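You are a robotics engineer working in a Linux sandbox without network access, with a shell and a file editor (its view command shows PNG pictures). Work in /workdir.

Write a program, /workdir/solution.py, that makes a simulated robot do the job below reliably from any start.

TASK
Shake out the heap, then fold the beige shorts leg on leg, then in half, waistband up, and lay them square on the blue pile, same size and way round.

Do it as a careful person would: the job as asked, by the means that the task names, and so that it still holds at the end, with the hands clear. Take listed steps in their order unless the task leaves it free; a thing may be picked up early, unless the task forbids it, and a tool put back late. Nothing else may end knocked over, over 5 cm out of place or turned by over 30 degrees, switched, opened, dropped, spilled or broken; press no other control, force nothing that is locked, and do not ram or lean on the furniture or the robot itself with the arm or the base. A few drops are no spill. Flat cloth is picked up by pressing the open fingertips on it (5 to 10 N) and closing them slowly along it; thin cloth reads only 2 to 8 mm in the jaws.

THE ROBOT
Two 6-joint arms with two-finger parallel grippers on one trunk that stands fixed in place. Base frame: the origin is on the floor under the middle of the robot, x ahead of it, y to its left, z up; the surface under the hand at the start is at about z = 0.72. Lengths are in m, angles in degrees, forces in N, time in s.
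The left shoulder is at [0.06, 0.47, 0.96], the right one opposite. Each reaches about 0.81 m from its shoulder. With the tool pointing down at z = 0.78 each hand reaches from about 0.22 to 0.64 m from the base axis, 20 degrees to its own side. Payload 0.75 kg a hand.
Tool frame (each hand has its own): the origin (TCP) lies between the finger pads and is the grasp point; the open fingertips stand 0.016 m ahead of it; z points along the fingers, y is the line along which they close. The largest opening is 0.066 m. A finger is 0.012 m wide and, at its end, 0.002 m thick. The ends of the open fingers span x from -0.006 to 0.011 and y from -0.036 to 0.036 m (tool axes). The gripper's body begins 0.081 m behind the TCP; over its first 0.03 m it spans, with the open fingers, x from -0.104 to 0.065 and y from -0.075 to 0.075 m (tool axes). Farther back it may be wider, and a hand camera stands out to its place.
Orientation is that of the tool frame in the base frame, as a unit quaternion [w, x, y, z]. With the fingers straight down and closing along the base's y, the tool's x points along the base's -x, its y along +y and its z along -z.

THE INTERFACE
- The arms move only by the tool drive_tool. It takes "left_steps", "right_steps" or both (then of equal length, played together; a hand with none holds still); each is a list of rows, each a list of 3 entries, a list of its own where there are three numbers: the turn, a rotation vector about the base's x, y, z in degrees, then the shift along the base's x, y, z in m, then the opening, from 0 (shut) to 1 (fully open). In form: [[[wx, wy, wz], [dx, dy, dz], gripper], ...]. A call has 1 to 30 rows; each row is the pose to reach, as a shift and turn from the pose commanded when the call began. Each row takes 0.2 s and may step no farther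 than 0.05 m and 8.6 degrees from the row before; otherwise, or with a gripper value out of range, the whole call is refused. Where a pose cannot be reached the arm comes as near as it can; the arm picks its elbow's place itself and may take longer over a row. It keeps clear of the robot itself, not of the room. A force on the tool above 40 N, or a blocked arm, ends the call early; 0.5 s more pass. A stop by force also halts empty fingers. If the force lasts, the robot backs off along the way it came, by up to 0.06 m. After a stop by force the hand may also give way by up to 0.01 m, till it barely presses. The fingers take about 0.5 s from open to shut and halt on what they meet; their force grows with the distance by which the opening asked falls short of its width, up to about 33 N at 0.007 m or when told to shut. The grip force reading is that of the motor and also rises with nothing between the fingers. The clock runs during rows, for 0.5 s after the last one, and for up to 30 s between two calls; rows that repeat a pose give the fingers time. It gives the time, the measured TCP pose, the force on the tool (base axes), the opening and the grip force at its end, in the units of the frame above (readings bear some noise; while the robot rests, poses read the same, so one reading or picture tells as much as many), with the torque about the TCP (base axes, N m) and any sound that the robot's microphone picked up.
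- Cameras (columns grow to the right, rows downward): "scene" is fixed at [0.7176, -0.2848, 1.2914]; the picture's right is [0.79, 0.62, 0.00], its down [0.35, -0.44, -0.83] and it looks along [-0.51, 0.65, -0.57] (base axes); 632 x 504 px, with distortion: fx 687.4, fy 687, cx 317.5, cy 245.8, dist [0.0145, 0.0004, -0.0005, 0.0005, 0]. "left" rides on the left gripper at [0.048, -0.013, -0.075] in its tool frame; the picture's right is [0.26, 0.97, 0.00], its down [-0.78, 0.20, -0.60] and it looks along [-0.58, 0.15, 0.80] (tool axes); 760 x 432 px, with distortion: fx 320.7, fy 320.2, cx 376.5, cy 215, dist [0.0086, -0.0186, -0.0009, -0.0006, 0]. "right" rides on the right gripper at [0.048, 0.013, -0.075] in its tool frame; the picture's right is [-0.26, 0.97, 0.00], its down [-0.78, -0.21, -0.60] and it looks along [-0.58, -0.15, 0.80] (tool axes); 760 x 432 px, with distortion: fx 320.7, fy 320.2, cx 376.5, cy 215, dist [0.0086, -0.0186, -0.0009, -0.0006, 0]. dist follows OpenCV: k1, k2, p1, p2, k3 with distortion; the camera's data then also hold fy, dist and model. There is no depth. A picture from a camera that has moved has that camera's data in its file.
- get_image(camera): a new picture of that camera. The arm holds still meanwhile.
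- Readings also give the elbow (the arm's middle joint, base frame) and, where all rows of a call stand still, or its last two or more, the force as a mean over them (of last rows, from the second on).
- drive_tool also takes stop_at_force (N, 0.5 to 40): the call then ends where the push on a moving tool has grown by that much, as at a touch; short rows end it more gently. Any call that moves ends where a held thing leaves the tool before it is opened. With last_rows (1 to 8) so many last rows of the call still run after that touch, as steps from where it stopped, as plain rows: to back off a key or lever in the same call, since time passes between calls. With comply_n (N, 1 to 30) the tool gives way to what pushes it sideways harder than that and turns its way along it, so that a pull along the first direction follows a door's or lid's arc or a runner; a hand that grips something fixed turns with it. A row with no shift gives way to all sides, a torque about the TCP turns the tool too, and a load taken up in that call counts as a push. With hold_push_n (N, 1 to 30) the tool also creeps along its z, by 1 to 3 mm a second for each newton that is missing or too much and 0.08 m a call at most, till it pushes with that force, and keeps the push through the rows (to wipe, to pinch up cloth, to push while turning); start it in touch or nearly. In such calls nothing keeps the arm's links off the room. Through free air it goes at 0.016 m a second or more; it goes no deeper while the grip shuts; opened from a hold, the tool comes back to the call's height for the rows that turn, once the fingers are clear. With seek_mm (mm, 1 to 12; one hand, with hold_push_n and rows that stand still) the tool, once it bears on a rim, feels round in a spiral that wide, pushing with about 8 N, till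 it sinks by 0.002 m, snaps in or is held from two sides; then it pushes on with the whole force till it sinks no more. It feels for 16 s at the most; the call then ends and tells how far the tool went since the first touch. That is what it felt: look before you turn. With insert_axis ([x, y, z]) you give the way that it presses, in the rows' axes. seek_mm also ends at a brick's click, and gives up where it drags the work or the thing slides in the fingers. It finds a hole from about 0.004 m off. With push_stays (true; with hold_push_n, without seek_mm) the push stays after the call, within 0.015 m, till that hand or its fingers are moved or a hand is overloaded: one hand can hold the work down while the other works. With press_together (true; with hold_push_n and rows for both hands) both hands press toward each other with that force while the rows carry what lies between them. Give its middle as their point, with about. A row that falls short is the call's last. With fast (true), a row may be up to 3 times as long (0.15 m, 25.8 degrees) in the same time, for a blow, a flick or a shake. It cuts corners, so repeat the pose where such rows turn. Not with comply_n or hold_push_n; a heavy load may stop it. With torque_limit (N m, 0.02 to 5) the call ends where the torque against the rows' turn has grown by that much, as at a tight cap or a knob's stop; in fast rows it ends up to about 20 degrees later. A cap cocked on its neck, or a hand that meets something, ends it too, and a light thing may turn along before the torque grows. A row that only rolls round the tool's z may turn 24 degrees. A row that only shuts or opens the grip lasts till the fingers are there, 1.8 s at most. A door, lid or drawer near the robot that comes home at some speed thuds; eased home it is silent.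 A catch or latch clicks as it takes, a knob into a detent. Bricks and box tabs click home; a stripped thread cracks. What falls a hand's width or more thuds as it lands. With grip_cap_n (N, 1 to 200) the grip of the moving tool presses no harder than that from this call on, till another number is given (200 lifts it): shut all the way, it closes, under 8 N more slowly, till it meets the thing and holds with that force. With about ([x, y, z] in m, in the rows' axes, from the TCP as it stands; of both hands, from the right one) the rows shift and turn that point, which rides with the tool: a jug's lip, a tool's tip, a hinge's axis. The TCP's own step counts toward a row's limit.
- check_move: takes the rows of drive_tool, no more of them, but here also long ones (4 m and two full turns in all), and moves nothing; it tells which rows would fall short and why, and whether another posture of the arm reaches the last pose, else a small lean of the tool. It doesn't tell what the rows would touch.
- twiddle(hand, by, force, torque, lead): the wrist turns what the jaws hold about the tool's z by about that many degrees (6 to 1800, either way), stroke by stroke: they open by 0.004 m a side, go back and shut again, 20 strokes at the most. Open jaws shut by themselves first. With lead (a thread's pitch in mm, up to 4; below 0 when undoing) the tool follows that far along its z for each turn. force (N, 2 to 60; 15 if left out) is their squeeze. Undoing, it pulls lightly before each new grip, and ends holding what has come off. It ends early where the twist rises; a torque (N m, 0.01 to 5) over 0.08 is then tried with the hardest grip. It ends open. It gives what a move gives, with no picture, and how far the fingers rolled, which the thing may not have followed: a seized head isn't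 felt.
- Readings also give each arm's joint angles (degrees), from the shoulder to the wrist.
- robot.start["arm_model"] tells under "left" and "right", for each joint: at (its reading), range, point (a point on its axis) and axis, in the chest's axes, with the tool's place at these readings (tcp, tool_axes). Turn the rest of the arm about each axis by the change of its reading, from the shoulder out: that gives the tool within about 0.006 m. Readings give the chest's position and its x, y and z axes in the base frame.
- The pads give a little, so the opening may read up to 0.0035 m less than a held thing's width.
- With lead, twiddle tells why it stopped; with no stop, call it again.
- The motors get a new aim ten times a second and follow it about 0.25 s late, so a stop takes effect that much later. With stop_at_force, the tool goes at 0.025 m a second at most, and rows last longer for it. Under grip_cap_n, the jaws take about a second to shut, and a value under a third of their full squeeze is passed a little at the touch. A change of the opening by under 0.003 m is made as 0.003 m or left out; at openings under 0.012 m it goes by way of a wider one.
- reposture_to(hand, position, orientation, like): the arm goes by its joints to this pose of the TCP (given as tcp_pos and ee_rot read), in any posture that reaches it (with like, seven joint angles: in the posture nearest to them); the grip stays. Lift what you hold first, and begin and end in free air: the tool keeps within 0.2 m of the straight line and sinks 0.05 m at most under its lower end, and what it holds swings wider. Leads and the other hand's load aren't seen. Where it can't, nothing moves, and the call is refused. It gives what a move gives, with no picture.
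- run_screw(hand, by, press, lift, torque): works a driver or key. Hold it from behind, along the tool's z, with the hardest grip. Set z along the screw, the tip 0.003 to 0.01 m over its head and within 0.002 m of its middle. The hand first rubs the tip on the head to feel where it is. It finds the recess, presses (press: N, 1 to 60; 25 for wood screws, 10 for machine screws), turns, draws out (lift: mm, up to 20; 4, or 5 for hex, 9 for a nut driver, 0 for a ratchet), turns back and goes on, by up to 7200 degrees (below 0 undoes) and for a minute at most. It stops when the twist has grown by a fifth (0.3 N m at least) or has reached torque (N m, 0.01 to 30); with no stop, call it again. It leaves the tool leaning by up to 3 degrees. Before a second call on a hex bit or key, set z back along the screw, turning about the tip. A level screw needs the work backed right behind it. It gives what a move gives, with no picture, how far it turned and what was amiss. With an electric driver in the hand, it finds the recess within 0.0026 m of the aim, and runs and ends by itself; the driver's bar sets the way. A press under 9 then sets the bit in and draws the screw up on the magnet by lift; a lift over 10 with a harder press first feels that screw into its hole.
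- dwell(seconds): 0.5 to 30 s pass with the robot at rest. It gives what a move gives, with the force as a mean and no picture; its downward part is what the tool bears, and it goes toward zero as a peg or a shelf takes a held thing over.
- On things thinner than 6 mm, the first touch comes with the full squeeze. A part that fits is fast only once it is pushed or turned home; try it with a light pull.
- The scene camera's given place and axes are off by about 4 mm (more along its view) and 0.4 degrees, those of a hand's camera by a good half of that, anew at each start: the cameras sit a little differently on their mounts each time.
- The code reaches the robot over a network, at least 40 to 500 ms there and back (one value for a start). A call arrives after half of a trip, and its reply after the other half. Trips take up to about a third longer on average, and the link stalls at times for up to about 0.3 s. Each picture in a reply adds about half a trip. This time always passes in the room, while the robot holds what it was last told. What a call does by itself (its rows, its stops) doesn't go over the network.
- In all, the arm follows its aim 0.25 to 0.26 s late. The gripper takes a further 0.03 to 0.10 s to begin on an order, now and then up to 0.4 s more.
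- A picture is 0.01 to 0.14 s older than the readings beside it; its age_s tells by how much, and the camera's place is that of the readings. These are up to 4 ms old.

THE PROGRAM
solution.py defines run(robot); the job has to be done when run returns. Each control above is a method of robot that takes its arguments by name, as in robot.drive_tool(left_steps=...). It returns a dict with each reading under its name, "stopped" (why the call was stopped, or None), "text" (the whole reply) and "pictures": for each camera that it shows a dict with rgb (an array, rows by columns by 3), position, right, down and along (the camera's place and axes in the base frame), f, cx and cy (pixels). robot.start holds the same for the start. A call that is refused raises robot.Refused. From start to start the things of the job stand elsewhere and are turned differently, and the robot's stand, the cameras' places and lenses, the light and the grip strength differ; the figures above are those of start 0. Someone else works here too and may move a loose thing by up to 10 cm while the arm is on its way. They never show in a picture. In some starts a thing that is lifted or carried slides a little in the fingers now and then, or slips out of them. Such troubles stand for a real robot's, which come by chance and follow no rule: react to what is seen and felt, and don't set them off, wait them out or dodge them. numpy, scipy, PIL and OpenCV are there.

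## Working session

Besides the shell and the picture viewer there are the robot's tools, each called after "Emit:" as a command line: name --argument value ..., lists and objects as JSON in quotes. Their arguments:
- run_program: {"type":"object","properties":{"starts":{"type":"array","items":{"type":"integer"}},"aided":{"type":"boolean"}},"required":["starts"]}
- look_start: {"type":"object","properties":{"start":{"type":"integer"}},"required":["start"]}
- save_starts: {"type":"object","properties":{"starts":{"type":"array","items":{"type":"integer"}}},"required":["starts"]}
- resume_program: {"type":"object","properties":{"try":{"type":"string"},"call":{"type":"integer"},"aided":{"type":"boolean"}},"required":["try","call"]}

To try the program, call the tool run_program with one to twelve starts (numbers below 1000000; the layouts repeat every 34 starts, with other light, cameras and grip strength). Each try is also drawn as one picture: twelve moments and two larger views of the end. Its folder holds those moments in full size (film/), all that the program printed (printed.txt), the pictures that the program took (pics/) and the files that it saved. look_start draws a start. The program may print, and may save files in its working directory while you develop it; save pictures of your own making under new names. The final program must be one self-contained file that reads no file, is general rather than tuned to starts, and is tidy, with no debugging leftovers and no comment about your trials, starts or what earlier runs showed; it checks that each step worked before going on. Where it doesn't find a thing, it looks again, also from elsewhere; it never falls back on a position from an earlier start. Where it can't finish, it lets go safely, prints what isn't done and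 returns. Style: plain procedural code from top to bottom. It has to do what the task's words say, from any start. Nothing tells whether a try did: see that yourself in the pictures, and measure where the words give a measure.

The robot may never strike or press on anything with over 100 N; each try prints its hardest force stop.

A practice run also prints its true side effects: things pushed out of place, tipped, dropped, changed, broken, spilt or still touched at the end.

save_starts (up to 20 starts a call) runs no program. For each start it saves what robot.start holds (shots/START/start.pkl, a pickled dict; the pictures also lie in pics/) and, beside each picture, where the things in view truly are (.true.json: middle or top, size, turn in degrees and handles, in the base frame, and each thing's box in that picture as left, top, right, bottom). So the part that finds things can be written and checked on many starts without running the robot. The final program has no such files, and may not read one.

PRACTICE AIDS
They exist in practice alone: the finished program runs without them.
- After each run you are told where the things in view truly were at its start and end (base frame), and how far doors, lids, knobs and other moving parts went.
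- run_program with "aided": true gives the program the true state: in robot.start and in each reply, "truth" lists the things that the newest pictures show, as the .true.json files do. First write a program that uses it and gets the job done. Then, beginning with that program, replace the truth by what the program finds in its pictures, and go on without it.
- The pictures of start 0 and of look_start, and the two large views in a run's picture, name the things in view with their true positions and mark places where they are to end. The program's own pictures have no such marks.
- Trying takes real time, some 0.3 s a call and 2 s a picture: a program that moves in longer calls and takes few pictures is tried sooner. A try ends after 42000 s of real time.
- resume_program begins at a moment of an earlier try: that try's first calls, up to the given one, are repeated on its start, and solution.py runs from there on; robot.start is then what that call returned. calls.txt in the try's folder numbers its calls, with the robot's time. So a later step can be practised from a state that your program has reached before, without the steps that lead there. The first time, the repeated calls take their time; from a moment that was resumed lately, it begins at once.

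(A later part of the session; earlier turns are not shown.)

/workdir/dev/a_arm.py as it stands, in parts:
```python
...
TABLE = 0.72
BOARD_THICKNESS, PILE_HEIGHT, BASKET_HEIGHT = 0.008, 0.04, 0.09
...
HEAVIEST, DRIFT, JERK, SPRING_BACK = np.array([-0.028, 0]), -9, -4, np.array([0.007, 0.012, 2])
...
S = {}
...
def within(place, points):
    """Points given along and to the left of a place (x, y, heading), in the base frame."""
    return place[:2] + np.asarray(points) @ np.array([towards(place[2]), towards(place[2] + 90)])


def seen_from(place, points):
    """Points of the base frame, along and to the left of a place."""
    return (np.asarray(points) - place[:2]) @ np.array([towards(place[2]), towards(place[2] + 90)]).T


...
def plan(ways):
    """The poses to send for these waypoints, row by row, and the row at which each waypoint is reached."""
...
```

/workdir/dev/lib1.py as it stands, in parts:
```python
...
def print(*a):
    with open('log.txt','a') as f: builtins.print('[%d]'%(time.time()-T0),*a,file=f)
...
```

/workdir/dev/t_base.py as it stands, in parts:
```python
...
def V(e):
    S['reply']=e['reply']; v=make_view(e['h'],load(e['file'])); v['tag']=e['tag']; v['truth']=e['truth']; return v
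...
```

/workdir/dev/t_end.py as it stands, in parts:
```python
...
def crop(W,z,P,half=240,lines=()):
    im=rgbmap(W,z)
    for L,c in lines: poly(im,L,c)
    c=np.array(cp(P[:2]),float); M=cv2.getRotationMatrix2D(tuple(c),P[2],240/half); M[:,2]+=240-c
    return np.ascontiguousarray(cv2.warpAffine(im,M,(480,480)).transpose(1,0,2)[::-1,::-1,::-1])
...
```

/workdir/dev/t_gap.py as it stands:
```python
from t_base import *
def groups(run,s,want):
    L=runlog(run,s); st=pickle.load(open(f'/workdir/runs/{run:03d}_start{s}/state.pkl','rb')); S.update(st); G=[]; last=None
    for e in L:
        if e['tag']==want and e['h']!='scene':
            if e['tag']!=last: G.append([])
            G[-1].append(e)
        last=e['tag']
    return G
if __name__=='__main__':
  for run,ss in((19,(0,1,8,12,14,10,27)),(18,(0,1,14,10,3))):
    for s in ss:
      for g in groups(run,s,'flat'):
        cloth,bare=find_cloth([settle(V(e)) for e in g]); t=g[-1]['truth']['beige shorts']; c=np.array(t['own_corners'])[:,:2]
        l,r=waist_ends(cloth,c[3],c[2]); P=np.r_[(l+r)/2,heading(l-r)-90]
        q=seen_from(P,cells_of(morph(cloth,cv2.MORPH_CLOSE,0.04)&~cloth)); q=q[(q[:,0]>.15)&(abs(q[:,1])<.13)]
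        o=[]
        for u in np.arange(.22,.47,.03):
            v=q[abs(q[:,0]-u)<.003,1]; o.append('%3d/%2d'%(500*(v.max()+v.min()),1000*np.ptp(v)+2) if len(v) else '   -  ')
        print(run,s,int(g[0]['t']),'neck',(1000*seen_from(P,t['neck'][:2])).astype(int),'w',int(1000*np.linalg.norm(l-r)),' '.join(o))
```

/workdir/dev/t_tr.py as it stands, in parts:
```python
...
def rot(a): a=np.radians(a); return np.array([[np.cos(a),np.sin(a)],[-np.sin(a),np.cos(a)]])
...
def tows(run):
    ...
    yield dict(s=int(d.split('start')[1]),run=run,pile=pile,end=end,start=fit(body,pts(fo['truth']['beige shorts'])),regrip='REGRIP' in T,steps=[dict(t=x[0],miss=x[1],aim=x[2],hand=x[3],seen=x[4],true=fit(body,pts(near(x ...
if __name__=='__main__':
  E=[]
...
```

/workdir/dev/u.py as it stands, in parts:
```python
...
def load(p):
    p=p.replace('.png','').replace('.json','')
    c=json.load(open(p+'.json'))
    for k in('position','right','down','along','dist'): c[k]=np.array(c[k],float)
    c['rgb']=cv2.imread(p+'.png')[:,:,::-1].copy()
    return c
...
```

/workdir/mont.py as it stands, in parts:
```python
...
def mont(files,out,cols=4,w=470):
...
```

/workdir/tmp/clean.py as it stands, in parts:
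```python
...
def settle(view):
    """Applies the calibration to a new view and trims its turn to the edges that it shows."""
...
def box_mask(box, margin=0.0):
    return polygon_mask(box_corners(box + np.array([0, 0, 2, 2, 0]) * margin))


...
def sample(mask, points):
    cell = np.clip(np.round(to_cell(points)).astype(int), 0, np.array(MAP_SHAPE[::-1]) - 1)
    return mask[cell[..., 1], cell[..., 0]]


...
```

View /workdir/tmp/a.png

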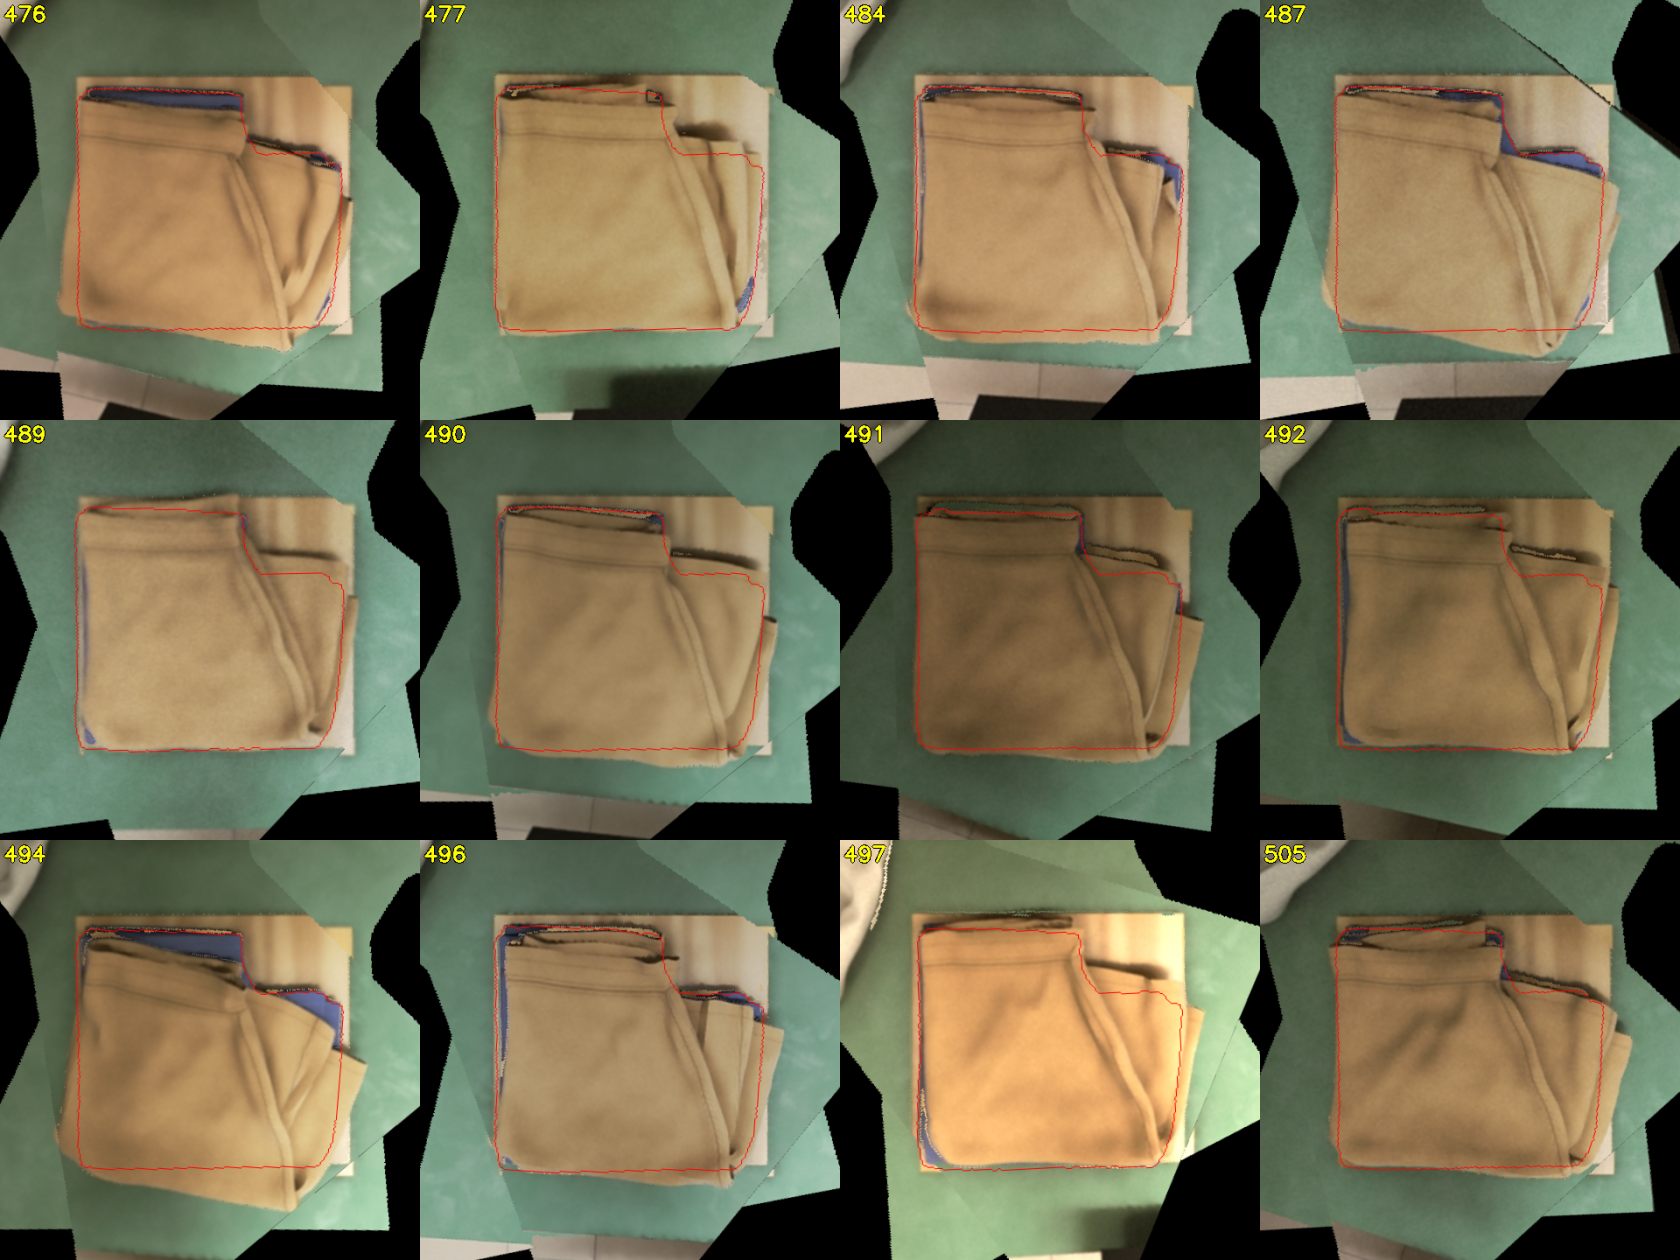

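```bash
cd /workdir/dev; cat > t_tm.py <<'EOF'
"""t_tm.py RUNS: tow model residuals per step, using true poses"""
from t_tr import *
I=lambda x:str(np.round(x).astype(int).tolist()).replace(' ','')
def towards(a): return np.array([np.cos(np.radians(a)),np.sin(np.radians(a))])
def heading(v): return np.degrees(np.arctan2(v[1],v[0]))
def pred(a,b,place,H=np.array([-0.028,0]),rho2=0.007,drift=-9):
    grip=(a-place[:2])@rot(place[2]).T; arm=grip-H; trail=np.linalg.norm(arm)+rho2/np.linalg.norm(arm); th=place[2]; d=np.linalg.norm(b-a)
    for _ in range(10): th+=d/10*(np.degrees(np.sin(np.radians(heading(b-a)-th-heading(arm)))/trail)+drift)
    return th
if __name__=='__main__':
  for run in map(int,sys.argv[1].split(',')):
    for w in tows(run):
        S_=w['steps']; g=[(x['hand'][:2]-x['true'][:2])@rot(x['true'][2]).T*1000 for x in S_]; gs=[(x['hand'][:2]-x['seen'][:2])@rot(x['seen'][2]).T*1000 for x in S_]
        res=[b['true'][2]-pred(a['hand'][:2],b['hand'][:2],a['true']) for a,b in zip(S_,S_[1:])]
        d=[np.linalg.norm(b['hand'][:2]-a['hand'][:2])*1000 for a,b in zip(S_,S_[1:])]
        dirs=[heading(b['hand'][:2]-a['hand'][:2])-w['pile'][2] for a,b in zip(S_,S_[1:])]
        print(w['s'],'R' if w['regrip'] else ' ','grip',I(g[0]).ljust(10),I(g[3]).ljust(10),I(g[-1]).ljust(10),'res',I(res).ljust(20),'d',I(d).ljust(24),'dir',I(dirs).ljust(26),'end%3d'%round(w['end'][2]-w['pile'][2]))
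EOF
python3 t_tm.py 47,49; grep -h "folded \[" ../runs/049_start*/log.txt | grep grip | cut -c1-150
```

```text
445   grip [-58,69]   [-77,91]   [-87,98]   res [0,6,2,-1,-6,-3]     d [98,97,86,71,52,37]      dir [40,97,132,160,157,164]    end  2
446 R grip [-99,89]   [-99,115]  [-108,130] res [2,3,1,-2,-3,-3]     d [93,84,77,64,51,35]      dir [70,108,142,166,156,156]   end  1
447 R grip [-95,92]   [-105,111] [-112,123] res [-5,4,1,-2,-2,-1]    d [84,86,68,65,43,35]      dir [70,86,141,160,148,156]    end -2
448 R grip [-116,70]  [-119,101] [-123,140] res [12,10,1,-1,2,1]     d [95,93,82,68,50,35]      dir [87,119,160,-184,148,123]  end  5
449 R grip [-105,95]  [-107,106] [-120,109] res [7,6,1,-1,-5,-1]     d [98,95,80,70,51,34]      dir [67,117,161,-184,141,148]  end  0
451   grip [-74,101]  [-86,121]  [-98,122]  res [-1,3,0,-2,-4,-2]    d [85,89,77,65,46,39]      dir [53,95,139,157,145,157]    end  0
452   grip [-75,88]   [-86,121]  [-94,127]  res [-2,2,0,-2,-5,-2]    d [82,80,70,58,47,35]      dir [76,108,133,156,151,165]   end  1
454   grip [-74,89]   [-78,106]  [-91,115]  res [-6,-1,-1,-2,-2,-4]  d [74,74,64,54,42,30]      dir [85,100,125,157,164,147]   end  0
459   grip [-80,90]   [-83,106]  [-90,119]  res [-5,-1,0,-2,-3,-2]   d [76,75,63,53,46,32]      dir [88,104,131,146,153,159]   end  2
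461   grip [-85,67]   [-94,104]  [-102,112] res [-4,2,-3,-5,-2,-4]   d [83,84,72,62,50,42]      dir [85,104,140,149,162,172]   end -3
464   grip [-82,93]   [-95,109]  [-104,115] res [-3,5,1,-1,-4,-3]    d [93,98,80,66,48,38]      dir [52,101,142,156,159,165]   end  0
476   grip [-82,77]   [-90,100]  [-96,115]  res [3,2,-1,0,-5,-2]     d [80,83,68,61,49,35]      dir [77,107,137,135,158,-189]  end -5
477   grip [-95,83]   [-99,105]  [-106,112] res [-3,3,0,-2,-4,-2]    d [90,87,74,63,43,38]      dir [81,110,148,161,155,171]   end  0
484   grip [-84,80]   [-92,102]  [-97,116]  res [-5,1,1,-2,-3,-2]    d [84,85,71,62,47,41]      dir [79,108,138,154,150,165]   end -2
487   grip [-80,98]   [-84,116]  [-92,118]  res [-6,-1,-1,-2,-5,-2]  d [77,78,68,55,50,38]      dir [85,101,119,131,158,165]   end -6
489   grip [-84,83]   [-92,108]  [-103,113] res [5,5,1,-1,-4,-2]     d [96,90,83,71,49,37]      dir [61,111,142,160,136,170]   end  0
490   grip [-75,77]   [-82,100]  [-84,110]  res [1,4,2,-2,-4,0]      d [82,77,68,56,47,33]      dir [73,111,137,158,125,163]   end -2
491   grip [-88,87]   [-88,116]  [-96,121]  res [6,4,1,-2,-5,-2]     d [94,98,82,68,51,43]      dir [61,106,138,152,144,-190]  end -1
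492   grip [-89,73]   [-103,104] [-110,112] res [8,7,2,-1,-4,-2]     d [99,101,89,75,54,42]     dir [61,105,140,165,135,-187]  end  0
494   grip [-77,76]   [-85,90]   [-86,96]   res [3,-1,-3,-5,-5,-3]   d [84,86,74,61,56,39]      dir [63,110,129,139,156,174]   end -9
496   grip [-83,79]   [-92,105]  [-96,110]  res [2,0,0,-3,-4,-2]     d [85,83,79,61,49,34]      dir [72,114,134,162,162,154]   end -3
497 R grip [-97,71]   [-103,99]  [-113,104] res [1,6,2,-1,-5,-2]     d [101,90,79,68,49,34]     dir [77,113,147,169,143,164]   end -1
505   grip [-83,96]   [-92,120]  [-99,129]  res [7,3,2,-1,-4,-1]     d [94,92,81,66,51,39]      dir [60,105,133,150,141,-196]  end -1
[1661|191.3] folded [0.468, 0.191, -36.0] grip [-0.09, 0.107] [0.023000000044703484, 0.012000000104308128]
[1709|208.7] folded [0.459, 0.138, -32.0] grip [-0.114, 0.101] [0.024000000208616257, 0.02800000086426735]
[2283|301.2] folded [0.453, 0.139, -32.0] grip [-0.099, 0.105] [0.013000000268220901, 0.03200000151991844]
[2202|289.8] folded [0.46, 0.129, -19.0] grip [-0.087, 0.112] [0.019999999552965164, 0.009999999776482582]
[1839|217.1] folded [0.45, 0.156, -46.0] grip [-0.1, 0.1] [0.014000000432133675, 0.017000000923871994]
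[2355|309.6] folded [0.466, 0.148, -27.0] grip [-0.085, 0.101] [0.02800000086426735, 0.013000000268220901]
[1782|211.6] folded [0.483, 0.202, -40.0] grip [-0.094, 0.105] [0.01600000075995922, 0.026000000536441803]
[1869|216.4] folded [0.47, 0.2, -49.0] grip [-0.103, 0.1] [0.014000000432133675, 0.010999999940395355]
[2244|271.7] folded [0.45, 0.154, -43.0] grip [-0.084, 0.099] [0.023000000044703484, 0.017000000923871994]
[2037|248.5] folded [0.465, 0.202, -42.0] grip [-0.101, 0.102] [0.01600000075995922, 0.01600000075995922]
[2095|266.7] folded [0.45, 0.223, -36.0] grip [-0.092, 0.087] [0.009999999776482582, 0.017000000923871994]
[1891|234.7] folded [0.469, 0.236, -39.0] grip [-0.093, 0.119] [0.01600000075995922, 0.007000000216066837]
```

```bash
cd /workdir/dev; cat > t_tm2.py <<'EOF'
from t_tm import *
from scipy.optimize import least_squares
W=[w for run in (47,49) for w in tows(run) if w['s']!=448]
pickle.dump([{k:v for k,v in w.items() if k!='h0'} for w in W],open('/workdir/tmp/tows.pkl','wb'))
K=(0.02,0.06,0.12,0.19,0.27,0.35)
def model(a,b,place,rem,p):
    grip=(a-place[:2])@rot(place[2]).T; arm=grip-p[:2]; trail=np.linalg.norm(arm)+p[2]/np.linalg.norm(arm); th=place[2]; d=np.linalg.norm(b-a)
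    for i in range(10): th+=d/10*(np.degrees(np.sin(np.radians(heading(b-a)-th-heading(arm)))/trail)+np.interp(rem+d*(1-(i+.5)/10),K,p[3:]))
    return th
for key in ('true','seen'):
  D=[]
  for w in W:
    S_=w['steps']; d=[np.linalg.norm(b['hand'][:2]-a['hand'][:2]) for a,b in zip(S_,S_[1:])]
    for i,(a,b) in enumerate(zip(S_,S_[1:])): D.append((a['hand'][:2],b['hand'][:2],a[key],sum(d[i+1:]),b[key][2] if i<len(d)-1 else b['true'][2],i))
  for free in (0,1):
    full=lambda p:np.r_[-0.028,0,p[0] if free else 0.007,p[1:]]
    f=lambda p:np.array([(y-model(a,b,pl,rem,full(p)))/(1.5 if i>1 else 3) for a,b,pl,rem,y,i in D])
    r=least_squares(f,np.r_[0.007,np.zeros(6)],x_scale=[.001]+[10]*6); R=f(r.x).reshape(len(W),-1)*[3,3,1.5,1.5,1.5,1.5]
    print(key,free,r.x.round(4).tolist(),'sd',R.std(0).round(1),R.mean(0).round(1))
EOF
python3 t_tm2.py
```

```text
true 0 [0.007, -66.844, -112.1288, -29.8713, -2.3074, 29.8766, 6.7735] sd [4.5 2.2 1.3 1.3 1.  0.9] [-1.2  0.7  0.  -0.  -0.  -0. ]
true 1 [0.0049, -87.8037, -130.6859, -57.0744, -28.4326, 5.9729, -0.5788] sd [4.  2.2 1.4 1.4 1.1 0.9] [-1.   0.7  0.  -0.  -0.  -0. ]
seen 0 [0.007, -53.939, -49.9479, -93.1631, 0.5639, 21.4367, -9.7571] sd [4.  2.7 2.3 1.6 0.8 2.3] [-1.2  0.6  0.1 -0.1 -0.1  0. ]
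seen 1 [0.0051, -74.6753, -69.5559, -117.1992, -18.8198, 3.6678, -14.53] sd [3.7 2.6 2.4 1.7 0.7 2.4] [-1.1  0.6  0.1 -0.1 -0.1  0. ]
```

```bash
cd /workdir/dev; cat > t_sim.py <<'EOF'
import pickle,numpy as np,sys
from scipy.optimize import least_squares
exec(open('a_arm.py').read())
W=pickle.load(open('/workdir/tmp/tows.pkl','rb'))
K=(0.02,0.06,0.12,0.19,0.27,0.35); P=(-67,-112,-30,-2,30,7)
def truemodel(a,b,place,rem):
    arm=seen_from(place,a)-HEAVIEST; trail=np.linalg.norm(arm)+0.007/np.linalg.norm(arm); th=place[2]; d=np.linalg.norm(b-a)
    for i in range(10): th+=d/10*(np.degrees(np.sin(np.radians(heading(b-a)-th-heading(arm)))/trail)+np.interp(rem+d*(1-(i+.5)/10),K,P))
    return th
def planner(drift,back,wts=(0.3, 60, 60, 60, 50, 35, 25)):
  def tow_path(lead, place, pile):
    grip, goal = seen_from(place, lead), pile + back - [0.00045 * pile[2], 0, 0]
    arm = grip - HEAVIEST
    trail = np.linalg.norm(arm) + 0.007 / np.linalg.norm(arm)
    def follow(x):
        points, turns = [lead], [place[2]]
        for steer,dr in zip(np.interp(np.linspace(0, 5, 20), range(6), x[1:]),drift(np.linspace(x[0],0,20))):
            points.append(points[-1] + x[0] / 20 * towards(turns[-1] + heading(arm) + steer))
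            turns.append(turns[-1] + x[0] / 20 * (np.degrees(towards(steer)[1] / trail) + dr))
        last = np.r_[within(np.r_[points[-1], turns[-1]], -grip), turns[-1]]
        return np.c_[points, turns], (last - goal) * [1, 1, 0.003]
    length = np.linalg.norm((goal - place)[:2]) + 0.01
    best = least_squares(lambda x: np.r_[follow(x)[1] / 0.003, x / wts], np.r_[length, np.zeros(6)],
                         bounds=([0] + [-60] * 6, [1.7 * length + 0.05] + [60] * 6), x_scale=[0.1] + [20] * 6, max_nfev=30)
    track, miss = follow(best.x)
    return track, best.x
  return tow_path
def sim(w,plan,verbose=False):
    S_=w['steps']; d=[np.linalg.norm(b['hand'][:2]-a['hand'][:2]) for a,b in zip(S_,S_[1:])]
    true,hand=S_[0]['true'].copy(),S_[0]['hand'][:2].copy(); out=[]; dirs=[]; L=0
    for i,rows in enumerate((5,6,7,9,13,20)):
        a,b=S_[i],S_[i+1]; seen=true+a['seen']-a['true']
        track,x=plan(hand,seen,w['pile']); new=track[rows,:2]
        res=b['true'][2]-truemodel(a['hand'][:2],b['hand'][:2],a['true'],sum(d[i+1:]))
        th=truemodel(hand,new,true,x[0]*(1-rows/20))+res; g=seen_from(b['true'],b['hand'][:2]); dirs.append(heading(new-hand)-w['pile'][2]); L+=np.linalg.norm(new-hand)
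        hand=new; true=np.r_[within(np.r_[hand,th],-g),th]; out.append(th-w['pile'][2])
    e=np.r_[seen_from(w['pile'],true[:2])*1000,true[2]-w['pile'][2]]
    if verbose: print(w['s'],np.round(out).astype(int),np.round(np.array(dirs)%360).astype(int),np.round(e),round(L*1000),round(sum(d)*1000))
    return e
if __name__=='__main__':
  for name,dr,back in (('old',lambda r:r*0-9,[0.007,0.012,2]),('new',lambda r:np.interp(r,(0.13,0.2),(-68,8)),[0.007,0.012,2]),('new0',lambda r:np.interp(r,(0.13,0.2),(-68,8)),[0.007,0.012,0]),('new-9',lambda r:np.interp(r,(0.13,0.2),(-68,-9)),[0.007,0.012,0])):
    E=np.array([sim(w,planner(dr,np.array(back)),name in sys.argv) for w in W]); print(name,E.mean(0).round(1),E.std(0).round(1),E.min(0).round(),E.max(0).round())
EOF
python3 t_sim.py new0
```

```text
old [-3.7 -4.  -1.3] [7. 4. 3.] [-26.  -8. -11.] [4. 6. 3.]
new [11.6  5.7  2.7] [5.9 3.8 3.1] [-10.   1.  -7.] [18. 18.  7.]
445 [-83 -54 -24  -3   6   5] [ 27  89 136 161 175 138] [16.  1.  5.] 491 440
446 [-64 -44 -21  -5   5   3] [ 55 105 147 168 177 133] [11.  7.  3.] 451 402
447 [-54 -47 -25  -8   1  -1] [ 52  84 145 168 170 124] [16. 17. -1.] 437 381
449 [-69 -41 -17   2   6   2] [ 56 115 158 180 165 128] [12. 10.  2.] 470 426
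451 [-67 -46 -23  -7   1   2] [ 41  96 140 161 166 136] [14.  4.  2.] 441 400
452 [-58 -40 -20  -6   1   3] [ 61 103 141 160 169 150] [12.  2.  3.] 407 373
454 [-43 -37 -20  -6   4   2] [ 68  94 137 162 176 130] [17.  6.  2.] 378 340
459 [-43 -35 -18  -5   3   3] [ 69  99 140 163 165 138] [13.  6.  3.] 384 346
461 [-62 -44 -26 -15  -4  -1] [ 68 106 141 154 174 168] [ 7.  3. -1.] 420 394
464 [-77 -52 -27  -9   1   2] [ 42  97 139 161 175 148] [16.  3.  2.] 466 423
476 [-71 -49 -31 -16  -9  -4] [ 62 107 137 147 160 169] [10.  9. -4.] 400 377
477 [-68 -45 -23  -8   0   2] [ 65 112 146 166 175 152] [13.  5.  2.] 431 396
484 [-69 -49 -27 -13  -3   0] [ 64 107 140 158 168 153] [6. 3. 0.] 419 390
487 [-55 -45 -29 -18 -10  -4] [ 69  95 129 142 159 166] [10.  5. -4.] 388 366
489 [-73 -45 -21  -3   2   3] [ 51 107 142 165 161 144] [18.  4.  3.] 458 427
490 [-64 -41 -20  -6  -1   0] [ 58 106 139 163 153 134] [11.  2.  0.] 390 363
491 [-79 -50 -25 -10  -4   1] [ 51 104 139 156 161 157] [9. 2. 1.] 465 436
492 [-82 -50 -24  -5   1   3] [ 51 104 143 167 162 148] [15.  4.  3.] 493 460
494 [-79 -56 -37 -26 -16  -9] [ 52 106 133 145 159 171] [-9. 10. -9.] 423 400
496 [-70 -47 -27 -13  -4  -1] [ 61 111 140 160 173 151] [ 5.  5. -1.] 422 390
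497 [-67 -44 -19   0   4   2] [ 65 106 149 175 165 138] [17.  6.  2.] 461 421
505 [-72 -48 -25 -10  -3   1] [ 49  99 135 155 160 148] [16.  3.  1.] 454 423
new0 [11.5  5.3  0.7] [5.8 3.7 3.1] [-9.  1. -9.] [18. 17.  5.]
new-9 [12.2  6.1  1. ] [5.7 3.7 3.1] [-8.  2. -9.] [19. 18.  5.]
```

```bash
cd /workdir; python3 dev/t_end.py 49 476,487,494,496,477,489 4 420 folded,end >/dev/null 2>&1
```

```text
(no output)
```

View /workdir/tmp/a.png

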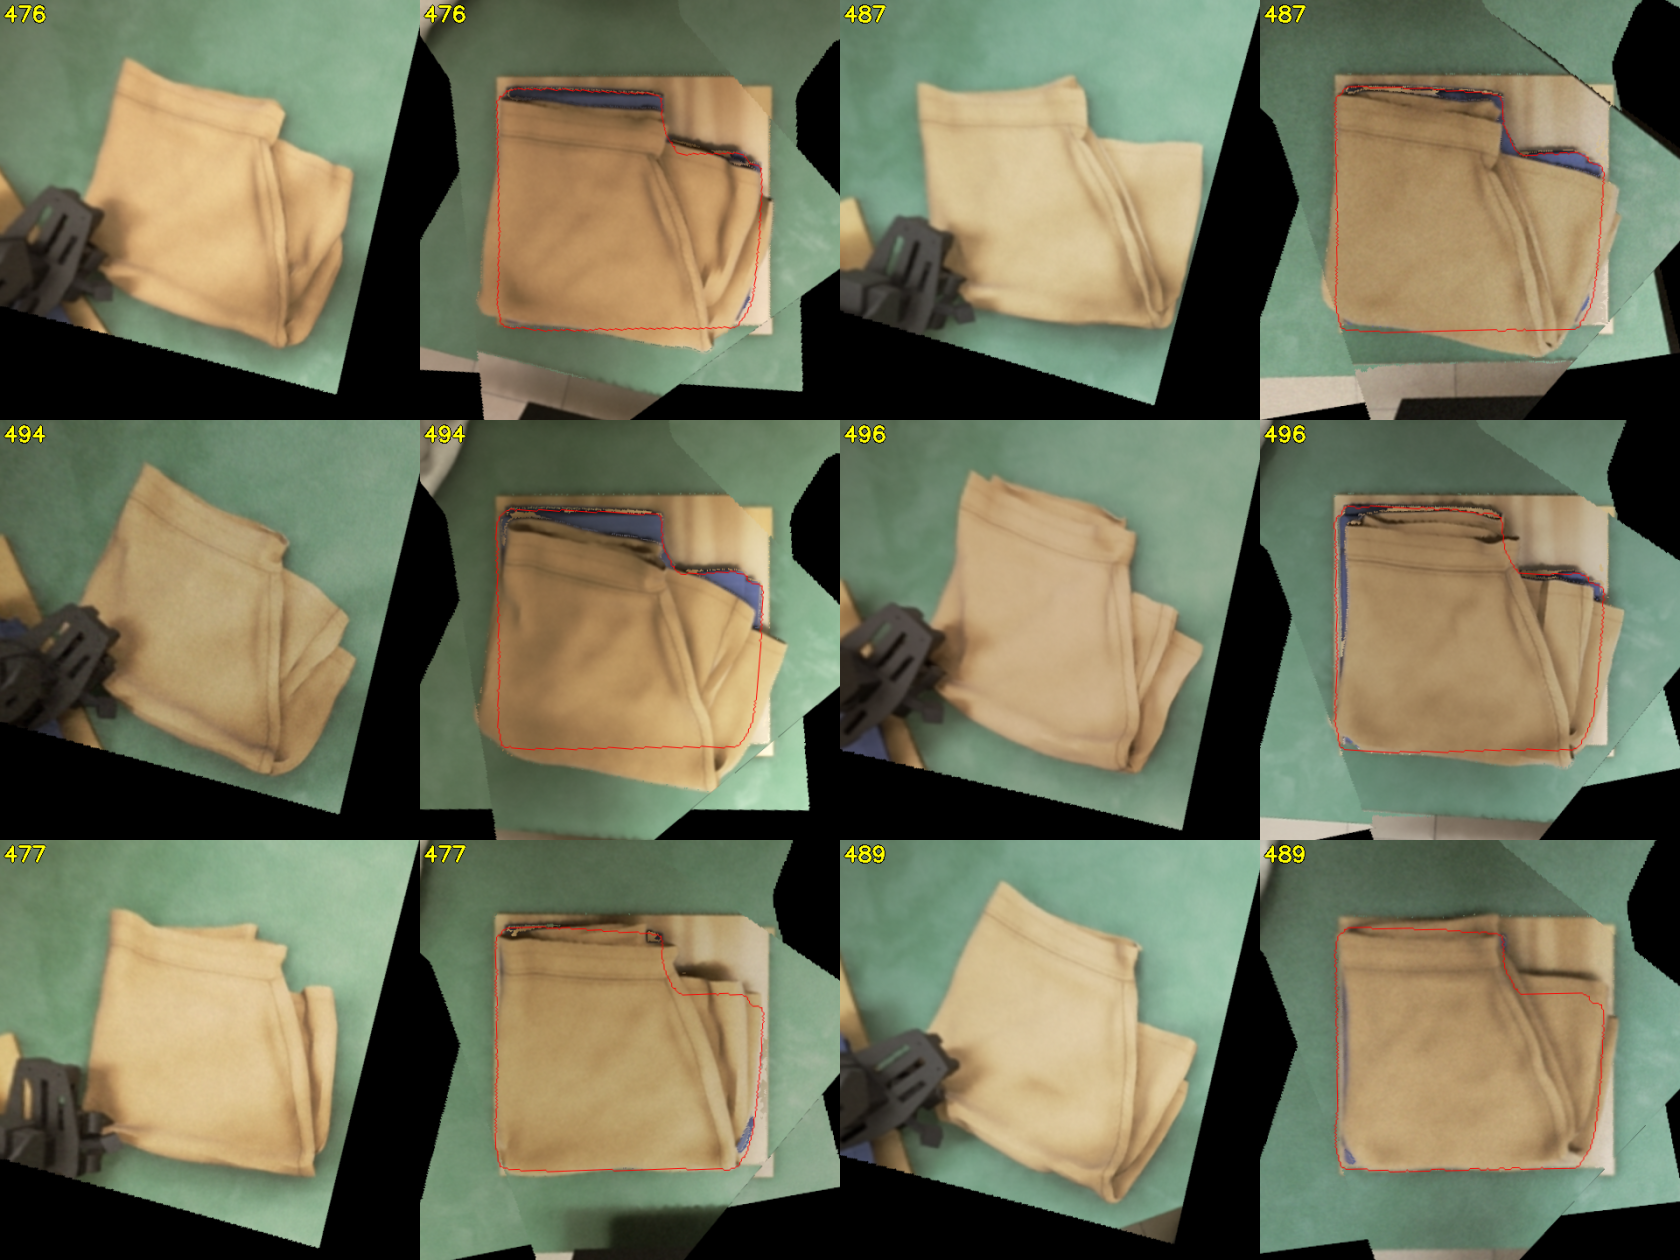

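```bash
cd /workdir/dev; cat t_base.py; grep -n "def groups" -A12 t_gap.py; cat b_see.py | sed -n 1,140p
```

```text
import sys,time;sys.path.insert(0,'/workdir/dev')
from u import *
import os
for f in ('a_arm','b_see','c_find'):
    if os.path.exists(f'/workdir/dev/{f}.py'): exec(compile(open(f'/workdir/dev/{f}.py').read(),f'/workdir/dev/{f}.py','exec'))
def note(*a): pass
np.set_printoptions(precision=2,suppress=True,linewidth=220,legacy='1.25')
def V(e):
    S['reply']=e['reply']; v=make_view(e['h'],load(e['file'])); v['tag']=e['tag']; v['truth']=e['truth']; return v
def setup(run,s,fresh=False):
    L=runlog(run,s); f=f'/workdir/tmp/fit_{run}_{s}.pkl'
    if os.path.exists(f) and not fresh: S['fit']=pickle.load(open(f,'rb')); return L
    W=[V(e) for e in L if e['tag'] in('start','survey')]; t=time.time()
    S['fit']={'table':guess_table(W),'scene':np.zeros(6),'left':np.zeros(12),'right':np.zeros(12)}; t0=S['fit']['table'].copy()
    calibrate(W,(0.15,0.08,0.04)); S['fit']['board']=b0=guess_board(W,fit_box(find_pile(W))); calibrate(W,(0.04,0.02))
    b=[e for e in L if e['tag']=='survey'][-1]['truth'].get('pile board'); B=S['fit']['board']
    if b: print(s,'%.1fs'%(time.time()-t),'table',S['fit']['table'].round(3),'init',((t0-S['fit']['table'])[:4]*1000).round(),'board0',((b0[:2]-b['centre'][:2])*1000).round(),'err',((B[:2]-b['centre'][:2])*1000).round(),(B[2:4]*1000).round(),round((B[4]-b['yaw']+45)%90-45,1))
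    pickle.dump(S['fit'],open(f,'wb')); return L
def pic(im,x0,x1,y0,y1,k=2):
    a,b=np.round(to_cell([[x0,y0],[x1,y1]])).astype(int); a=np.maximum(a,0)
    return np.ascontiguousarray(im[a[1]*k:b[1]*k,a[0]*k:b[0]*k].transpose(1,0,2)[::-1,::-1,::-1])
def rgbmap(W,z,k=2):
    rows,cols=np.mgrid[0:MAP_SHAPE[0]*k,0:MAP_SHAPE[1]*k]/k; P=np.dstack([to_table(np.dstack([cols,rows])),np.full(rows.shape,z)]).astype(np.float32); out=np.zeros(P.shape,np.uint8)
    for v in W[::-1]:
        uv=project(v,P).astype(np.float32); m=cv2.remap(v['kind'],uv,None,0,borderValue=HIDDEN); m=(m!=HIDDEN)&((m!=0)|(out.sum(2)==0)); out[m]=cv2.remap(v['rgb'],uv,None,1)[m]
    return out
def cp(p,k=2): return tuple(np.round(to_cell(p)*k).astype(int).tolist())
def poly(im,P,col,k=2,closed=True): cv2.polylines(im,[np.int32(np.round(to_cell(P)*k))],closed,col,1)
2:def groups(run,s,want):
3-    L=runlog(run,s); st=pickle.load(open(f'/workdir/runs/{run:03d}_start{s}/state.pkl','rb')); S.update(st); G=[]; last=None
4-    for e in L:
5-        if e['tag']==want and e['h']!='scene':
6-            if e['tag']!=last: G.append([])
7-            G[-1].append(e)
8-        last=e['tag']
9-    return G
10-if __name__=='__main__':
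11-  for run,ss in((19,(0,1,8,12,14,10,27)),(18,(0,1,14,10,3))):
12-    for s in ss:
13-      for g in groups(run,s,'flat'):
14-        cloth,bare=find_cloth([settle(V(e)) for e in g]); t=g[-1]['truth']['beige shorts']; c=np.array(t['own_corners'])[:,:2]

# ---------------------------------------------------------------- cameras

def finger_mask(h, shape):
    """Pixels of a hand's picture that its own fingers hide."""
    mask = np.zeros(shape, np.uint8)
    if h in HANDS:
        fingers = OPEN_FINGERS if S['reply'][h + '_width'] > HALF_OPENING else SHUT_FINGERS
        mask = cv2.dilate(cv2.fillPoly(mask, [np.array(finger) for finger in fingers], 1), disc(16))
    return (mask[:, ::-1] if h == 'right' else mask) > 0


def disc(radius):
    return cv2.getStructuringElement(cv2.MORPH_ELLIPSE, (2 * int(radius) + 1,) * 2)


def colour_kinds(rgb):
    """The colour class of each pixel, with red and blue balanced on the table's green."""
    r, g, b = cv2.split(cv2.GaussianBlur(rgb, (0, 0), 1.0) + 3)
    burnt = r > 250
    green = (r < 0.95 * g) & (b < g) & (r + b < 1.82 * g) & (g > 60)
    darkest, redness = 45, 0.96
    if green.sum() > 2000:
        gain = np.clip(np.sqrt(1.08 / np.median(b[green] / r[green])), 0.92, 1.05)
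        r, b, darkest = r / gain, b * gain, max(darkest, 0.42 * np.median(g[green]))
        redness = np.clip(1.2 * np.median(r[green] / g[green]), 0.96, 1.02)
    kind = np.zeros(r.shape, np.uint8)
    kind[(b > 1.06 * r) & (b > 1.02 * g) & (b > 35)] = GREY_BLUE
    kind[(b > 1.3 * r) & (b > 1.2 * g) & (b > 35)] = BLUE
    kind[(r < 0.95 * g) & (b < 0.99 * g) & (r + b < 1.86 * g) & (g > 28)] = GREEN
    kind[(r > redness * g) & (b < 0.93 * r) & (r > darkest) | burnt] = TAN
    return kind


def make_view(h, picture):
    """A picture with its colour classes and the joint readings that go with it."""
    view = dict(picture, hand=h, place=np.array(picture['position'], float),
                axes=np.array([picture['right'], picture['down'], picture['along']], float),
                lens=np.array([[picture['f'], 0, picture['cx']], [0, picture['fy'], picture['cy']], [0, 0, 1]]),
                dist=np.array(picture['dist'], float))
    view['given'] = view['place'], view['axes']
    if h in HANDS:
        sign = -SIDE[h]
        view['joints'] = np.array(S['reply'][h + '_joint angles'])[[0, 1, 3, 4, 5, 6]] * [sign, 1, 1, sign, 1, sign]
    view['kind'] = colour_kinds(np.asarray(picture['rgb'], np.float32))
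    view['kind'][finger_mask(h, view['kind'].shape)] = HIDDEN
    view['rim'] = green_rim(view)
    return view


def camera_rays(view, pixels):
    flat = cv2.undistortPoints(np.array(pixels, float).reshape(-1, 1, 2), view['lens'], view['dist']).reshape(-1, 2)
    return unit(np.c_[flat, np.ones(len(flat))])


def project(view, points):
    local = (np.asarray(points) - view['place']) @ view['axes'].T
    depth = np.maximum(local[..., 2], 1e-4)
    x, y = np.clip(local[..., 0] / depth, -9, 9), np.clip(local[..., 1] / depth, -9, 9)
    k1, k2, p1, p2, k3 = view['dist']
    r = np.minimum(x * x + y * y, 2.5)
    gain = 1 + k1 * r + k2 * r ** 2 + k3 * r ** 3
    return np.stack([view['cx'] + view['f'] * (x * gain + 2 * p1 * x * y + p2 * (r + 2 * x * x)),
                     view['cy'] + view['fy'] * (y * gain + p1 * (r + 2 * y * y) + 2 * p2 * x * y)], -1)


def green_rim(view):
    """Rays to the borders of the table's green, and the normal of the plane each border runs in."""
    green = cv2.morphologyEx(np.uint8(view['kind'] == GREEN), cv2.MORPH_OPEN, disc(1))
    clear = cv2.erode(np.uint8(~np.isin(view['kind'], (HIDDEN, BLUE))), disc(5), borderValue=0)
    here, ahead = [np.zeros((1, 2))], [np.ones((1, 2))]
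    for line in cv2.findContours(green, cv2.RETR_LIST, cv2.CHAIN_APPROX_NONE)[0]:
        line = line[:, 0]
        if len(line) > 100:
            after, before = np.roll(line, -8, 0), np.roll(line, 8, 0)
            straight = np.linalg.norm((after + before) / 2 - line, axis=1) < 1.3
            keep = straight & (clear[line[:, 1], line[:, 0]] > 0) & (np.arange(len(line)) % 5 == 0)
            along = unit(after - before)
            border = line + 0.5 * along[:, ::-1] * [-1, 1]
            here.append(border[keep])
            ahead.append((border + along)[keep])
    rays = camera_rays(view, np.vstack(here))
    return rays, unit(np.cross(rays, camera_rays(view, np.vstack(ahead))))


def box_corners(box):
    """Corners of (x, y, length, width, yaw), anticlockwise."""
    half = np.array([[1, 1], [-1, 1], [-1, -1], [1, -1]]) * box[2:4] / 2
    return box[:2] + half[:, :1] * towards(box[4]) + half[:, 1:] * towards(box[4] + 90)


def place_of(box):
    return box[[0, 1, 4]]


def landmarks(place, table, board):
    """The edges of table and board that border on green as seen from place: their two ends."""
    edges = []
    for box, top in ((table, TABLE), (board, TABLE + BOARD_THICKNESS)):
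        if box is not None:
            corners = box_corners(box)
            for a, b in zip(corners, np.roll(corners, -1, 0)):
                z = TABLE if (place[:2] - a) @ towards(heading(b - a) - 90) > 0 else top
                edges.append([at(a, z), at(b, z)][::1 if box is table else -1])
    return np.array(edges)


def match_edges(view, place, axes, edges, tolerance):
    """For each border ray, the edge it lies on, or -1."""
    rays, normals = view['rim'][0] @ axes, view['rim'][1] @ axes
    a, b = edges[:, 0] - place, edges[:, 1] - place
    planes = unit(np.cross(a, b))
    miss = np.abs(rays @ planes.T)
    miss[(rays @ np.cross(planes, a).T < 0) | (rays @ np.cross(b, planes).T < 0) | (normals @ planes.T < 0.975)] = 9
    return np.where(miss.min(1) < tolerance, miss.argmin(1), -1)


def edge_misses(view, place, axes, edges, match):
    planes = unit(np.cross(edges[:, 0] - place, edges[:, 1] - place))
    return (view['rim'][0][match >= 0] @ axes * planes[match[match >= 0]]).sum(1)


def true_camera(view, errors):
    """Place and axes of a camera, and how far its tool is off, given joint and mount errors."""
    place, axes = view['given']
    shift, turn = np.zeros(3), np.eye(3)
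    if 'joints' in view:
        read, true = forward(view['hand'], view['joints']), forward(view['hand'], view['joints'] + errors[6:])
        shift, turn = true[0] - read[0], true[1] @ read[1].T
        place = true[0] + turn @ (place - read[0])
    axes = cv2.Rodrigues(np.radians(errors[3:6]))[0] @ axes @ turn.T
    return place + errors[:3] @ axes, axes, shift


def calibrate(views, tolerances):
    """Fits the table, the board and each camera's errors so that all views agree on their edges."""
    mount = [0.0025] * 3 + [0.25] * 3
    spread = {'table': [0.05, 0.2, 0.05, 0.2, 1], 'board': [0.02] * 4 + [5], 'scene': [0.004] * 3 + [0.4] * 3,
              'left': mount + [1, 1, 1, 3, 3, 3], 'right': mount + [1, 1, 1, 3, 3, 3]}
    fit = S['fit']
```

```bash
cd /workdir/dev; cat > t_tv.py <<'EOF'
from t_end import *
import t_tr
ims=[]
for w in t_tr.tows(int(sys.argv[1])):
    if w['s'] not in map(int,sys.argv[2].split(',')): continue
    G=groups(w['run'],w['s'],'carry')[0]
    for e,x in list(zip(G,w['steps']))[2:6]:
        v=settle(V(e)); on=sample(box_mask(S['pile']), within(x['true'], 0.7 * S['shape'])).mean()
        ims.append(lab(crop([v],TABLE+.012+PILE_HEIGHT*on,np.r_[x['true'][:2],w['pile'][2]],270,[(within(x['true'],S['shape']),(255,0,0)),(within(x['seen'],S['shape']),(255,255,0))]),str(w['s'])))
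mont(ims,'/workdir/tmp/a.png',4,420)
EOF
python3 t_tv.py 49 494,487,489
```

```text
(no output)
```

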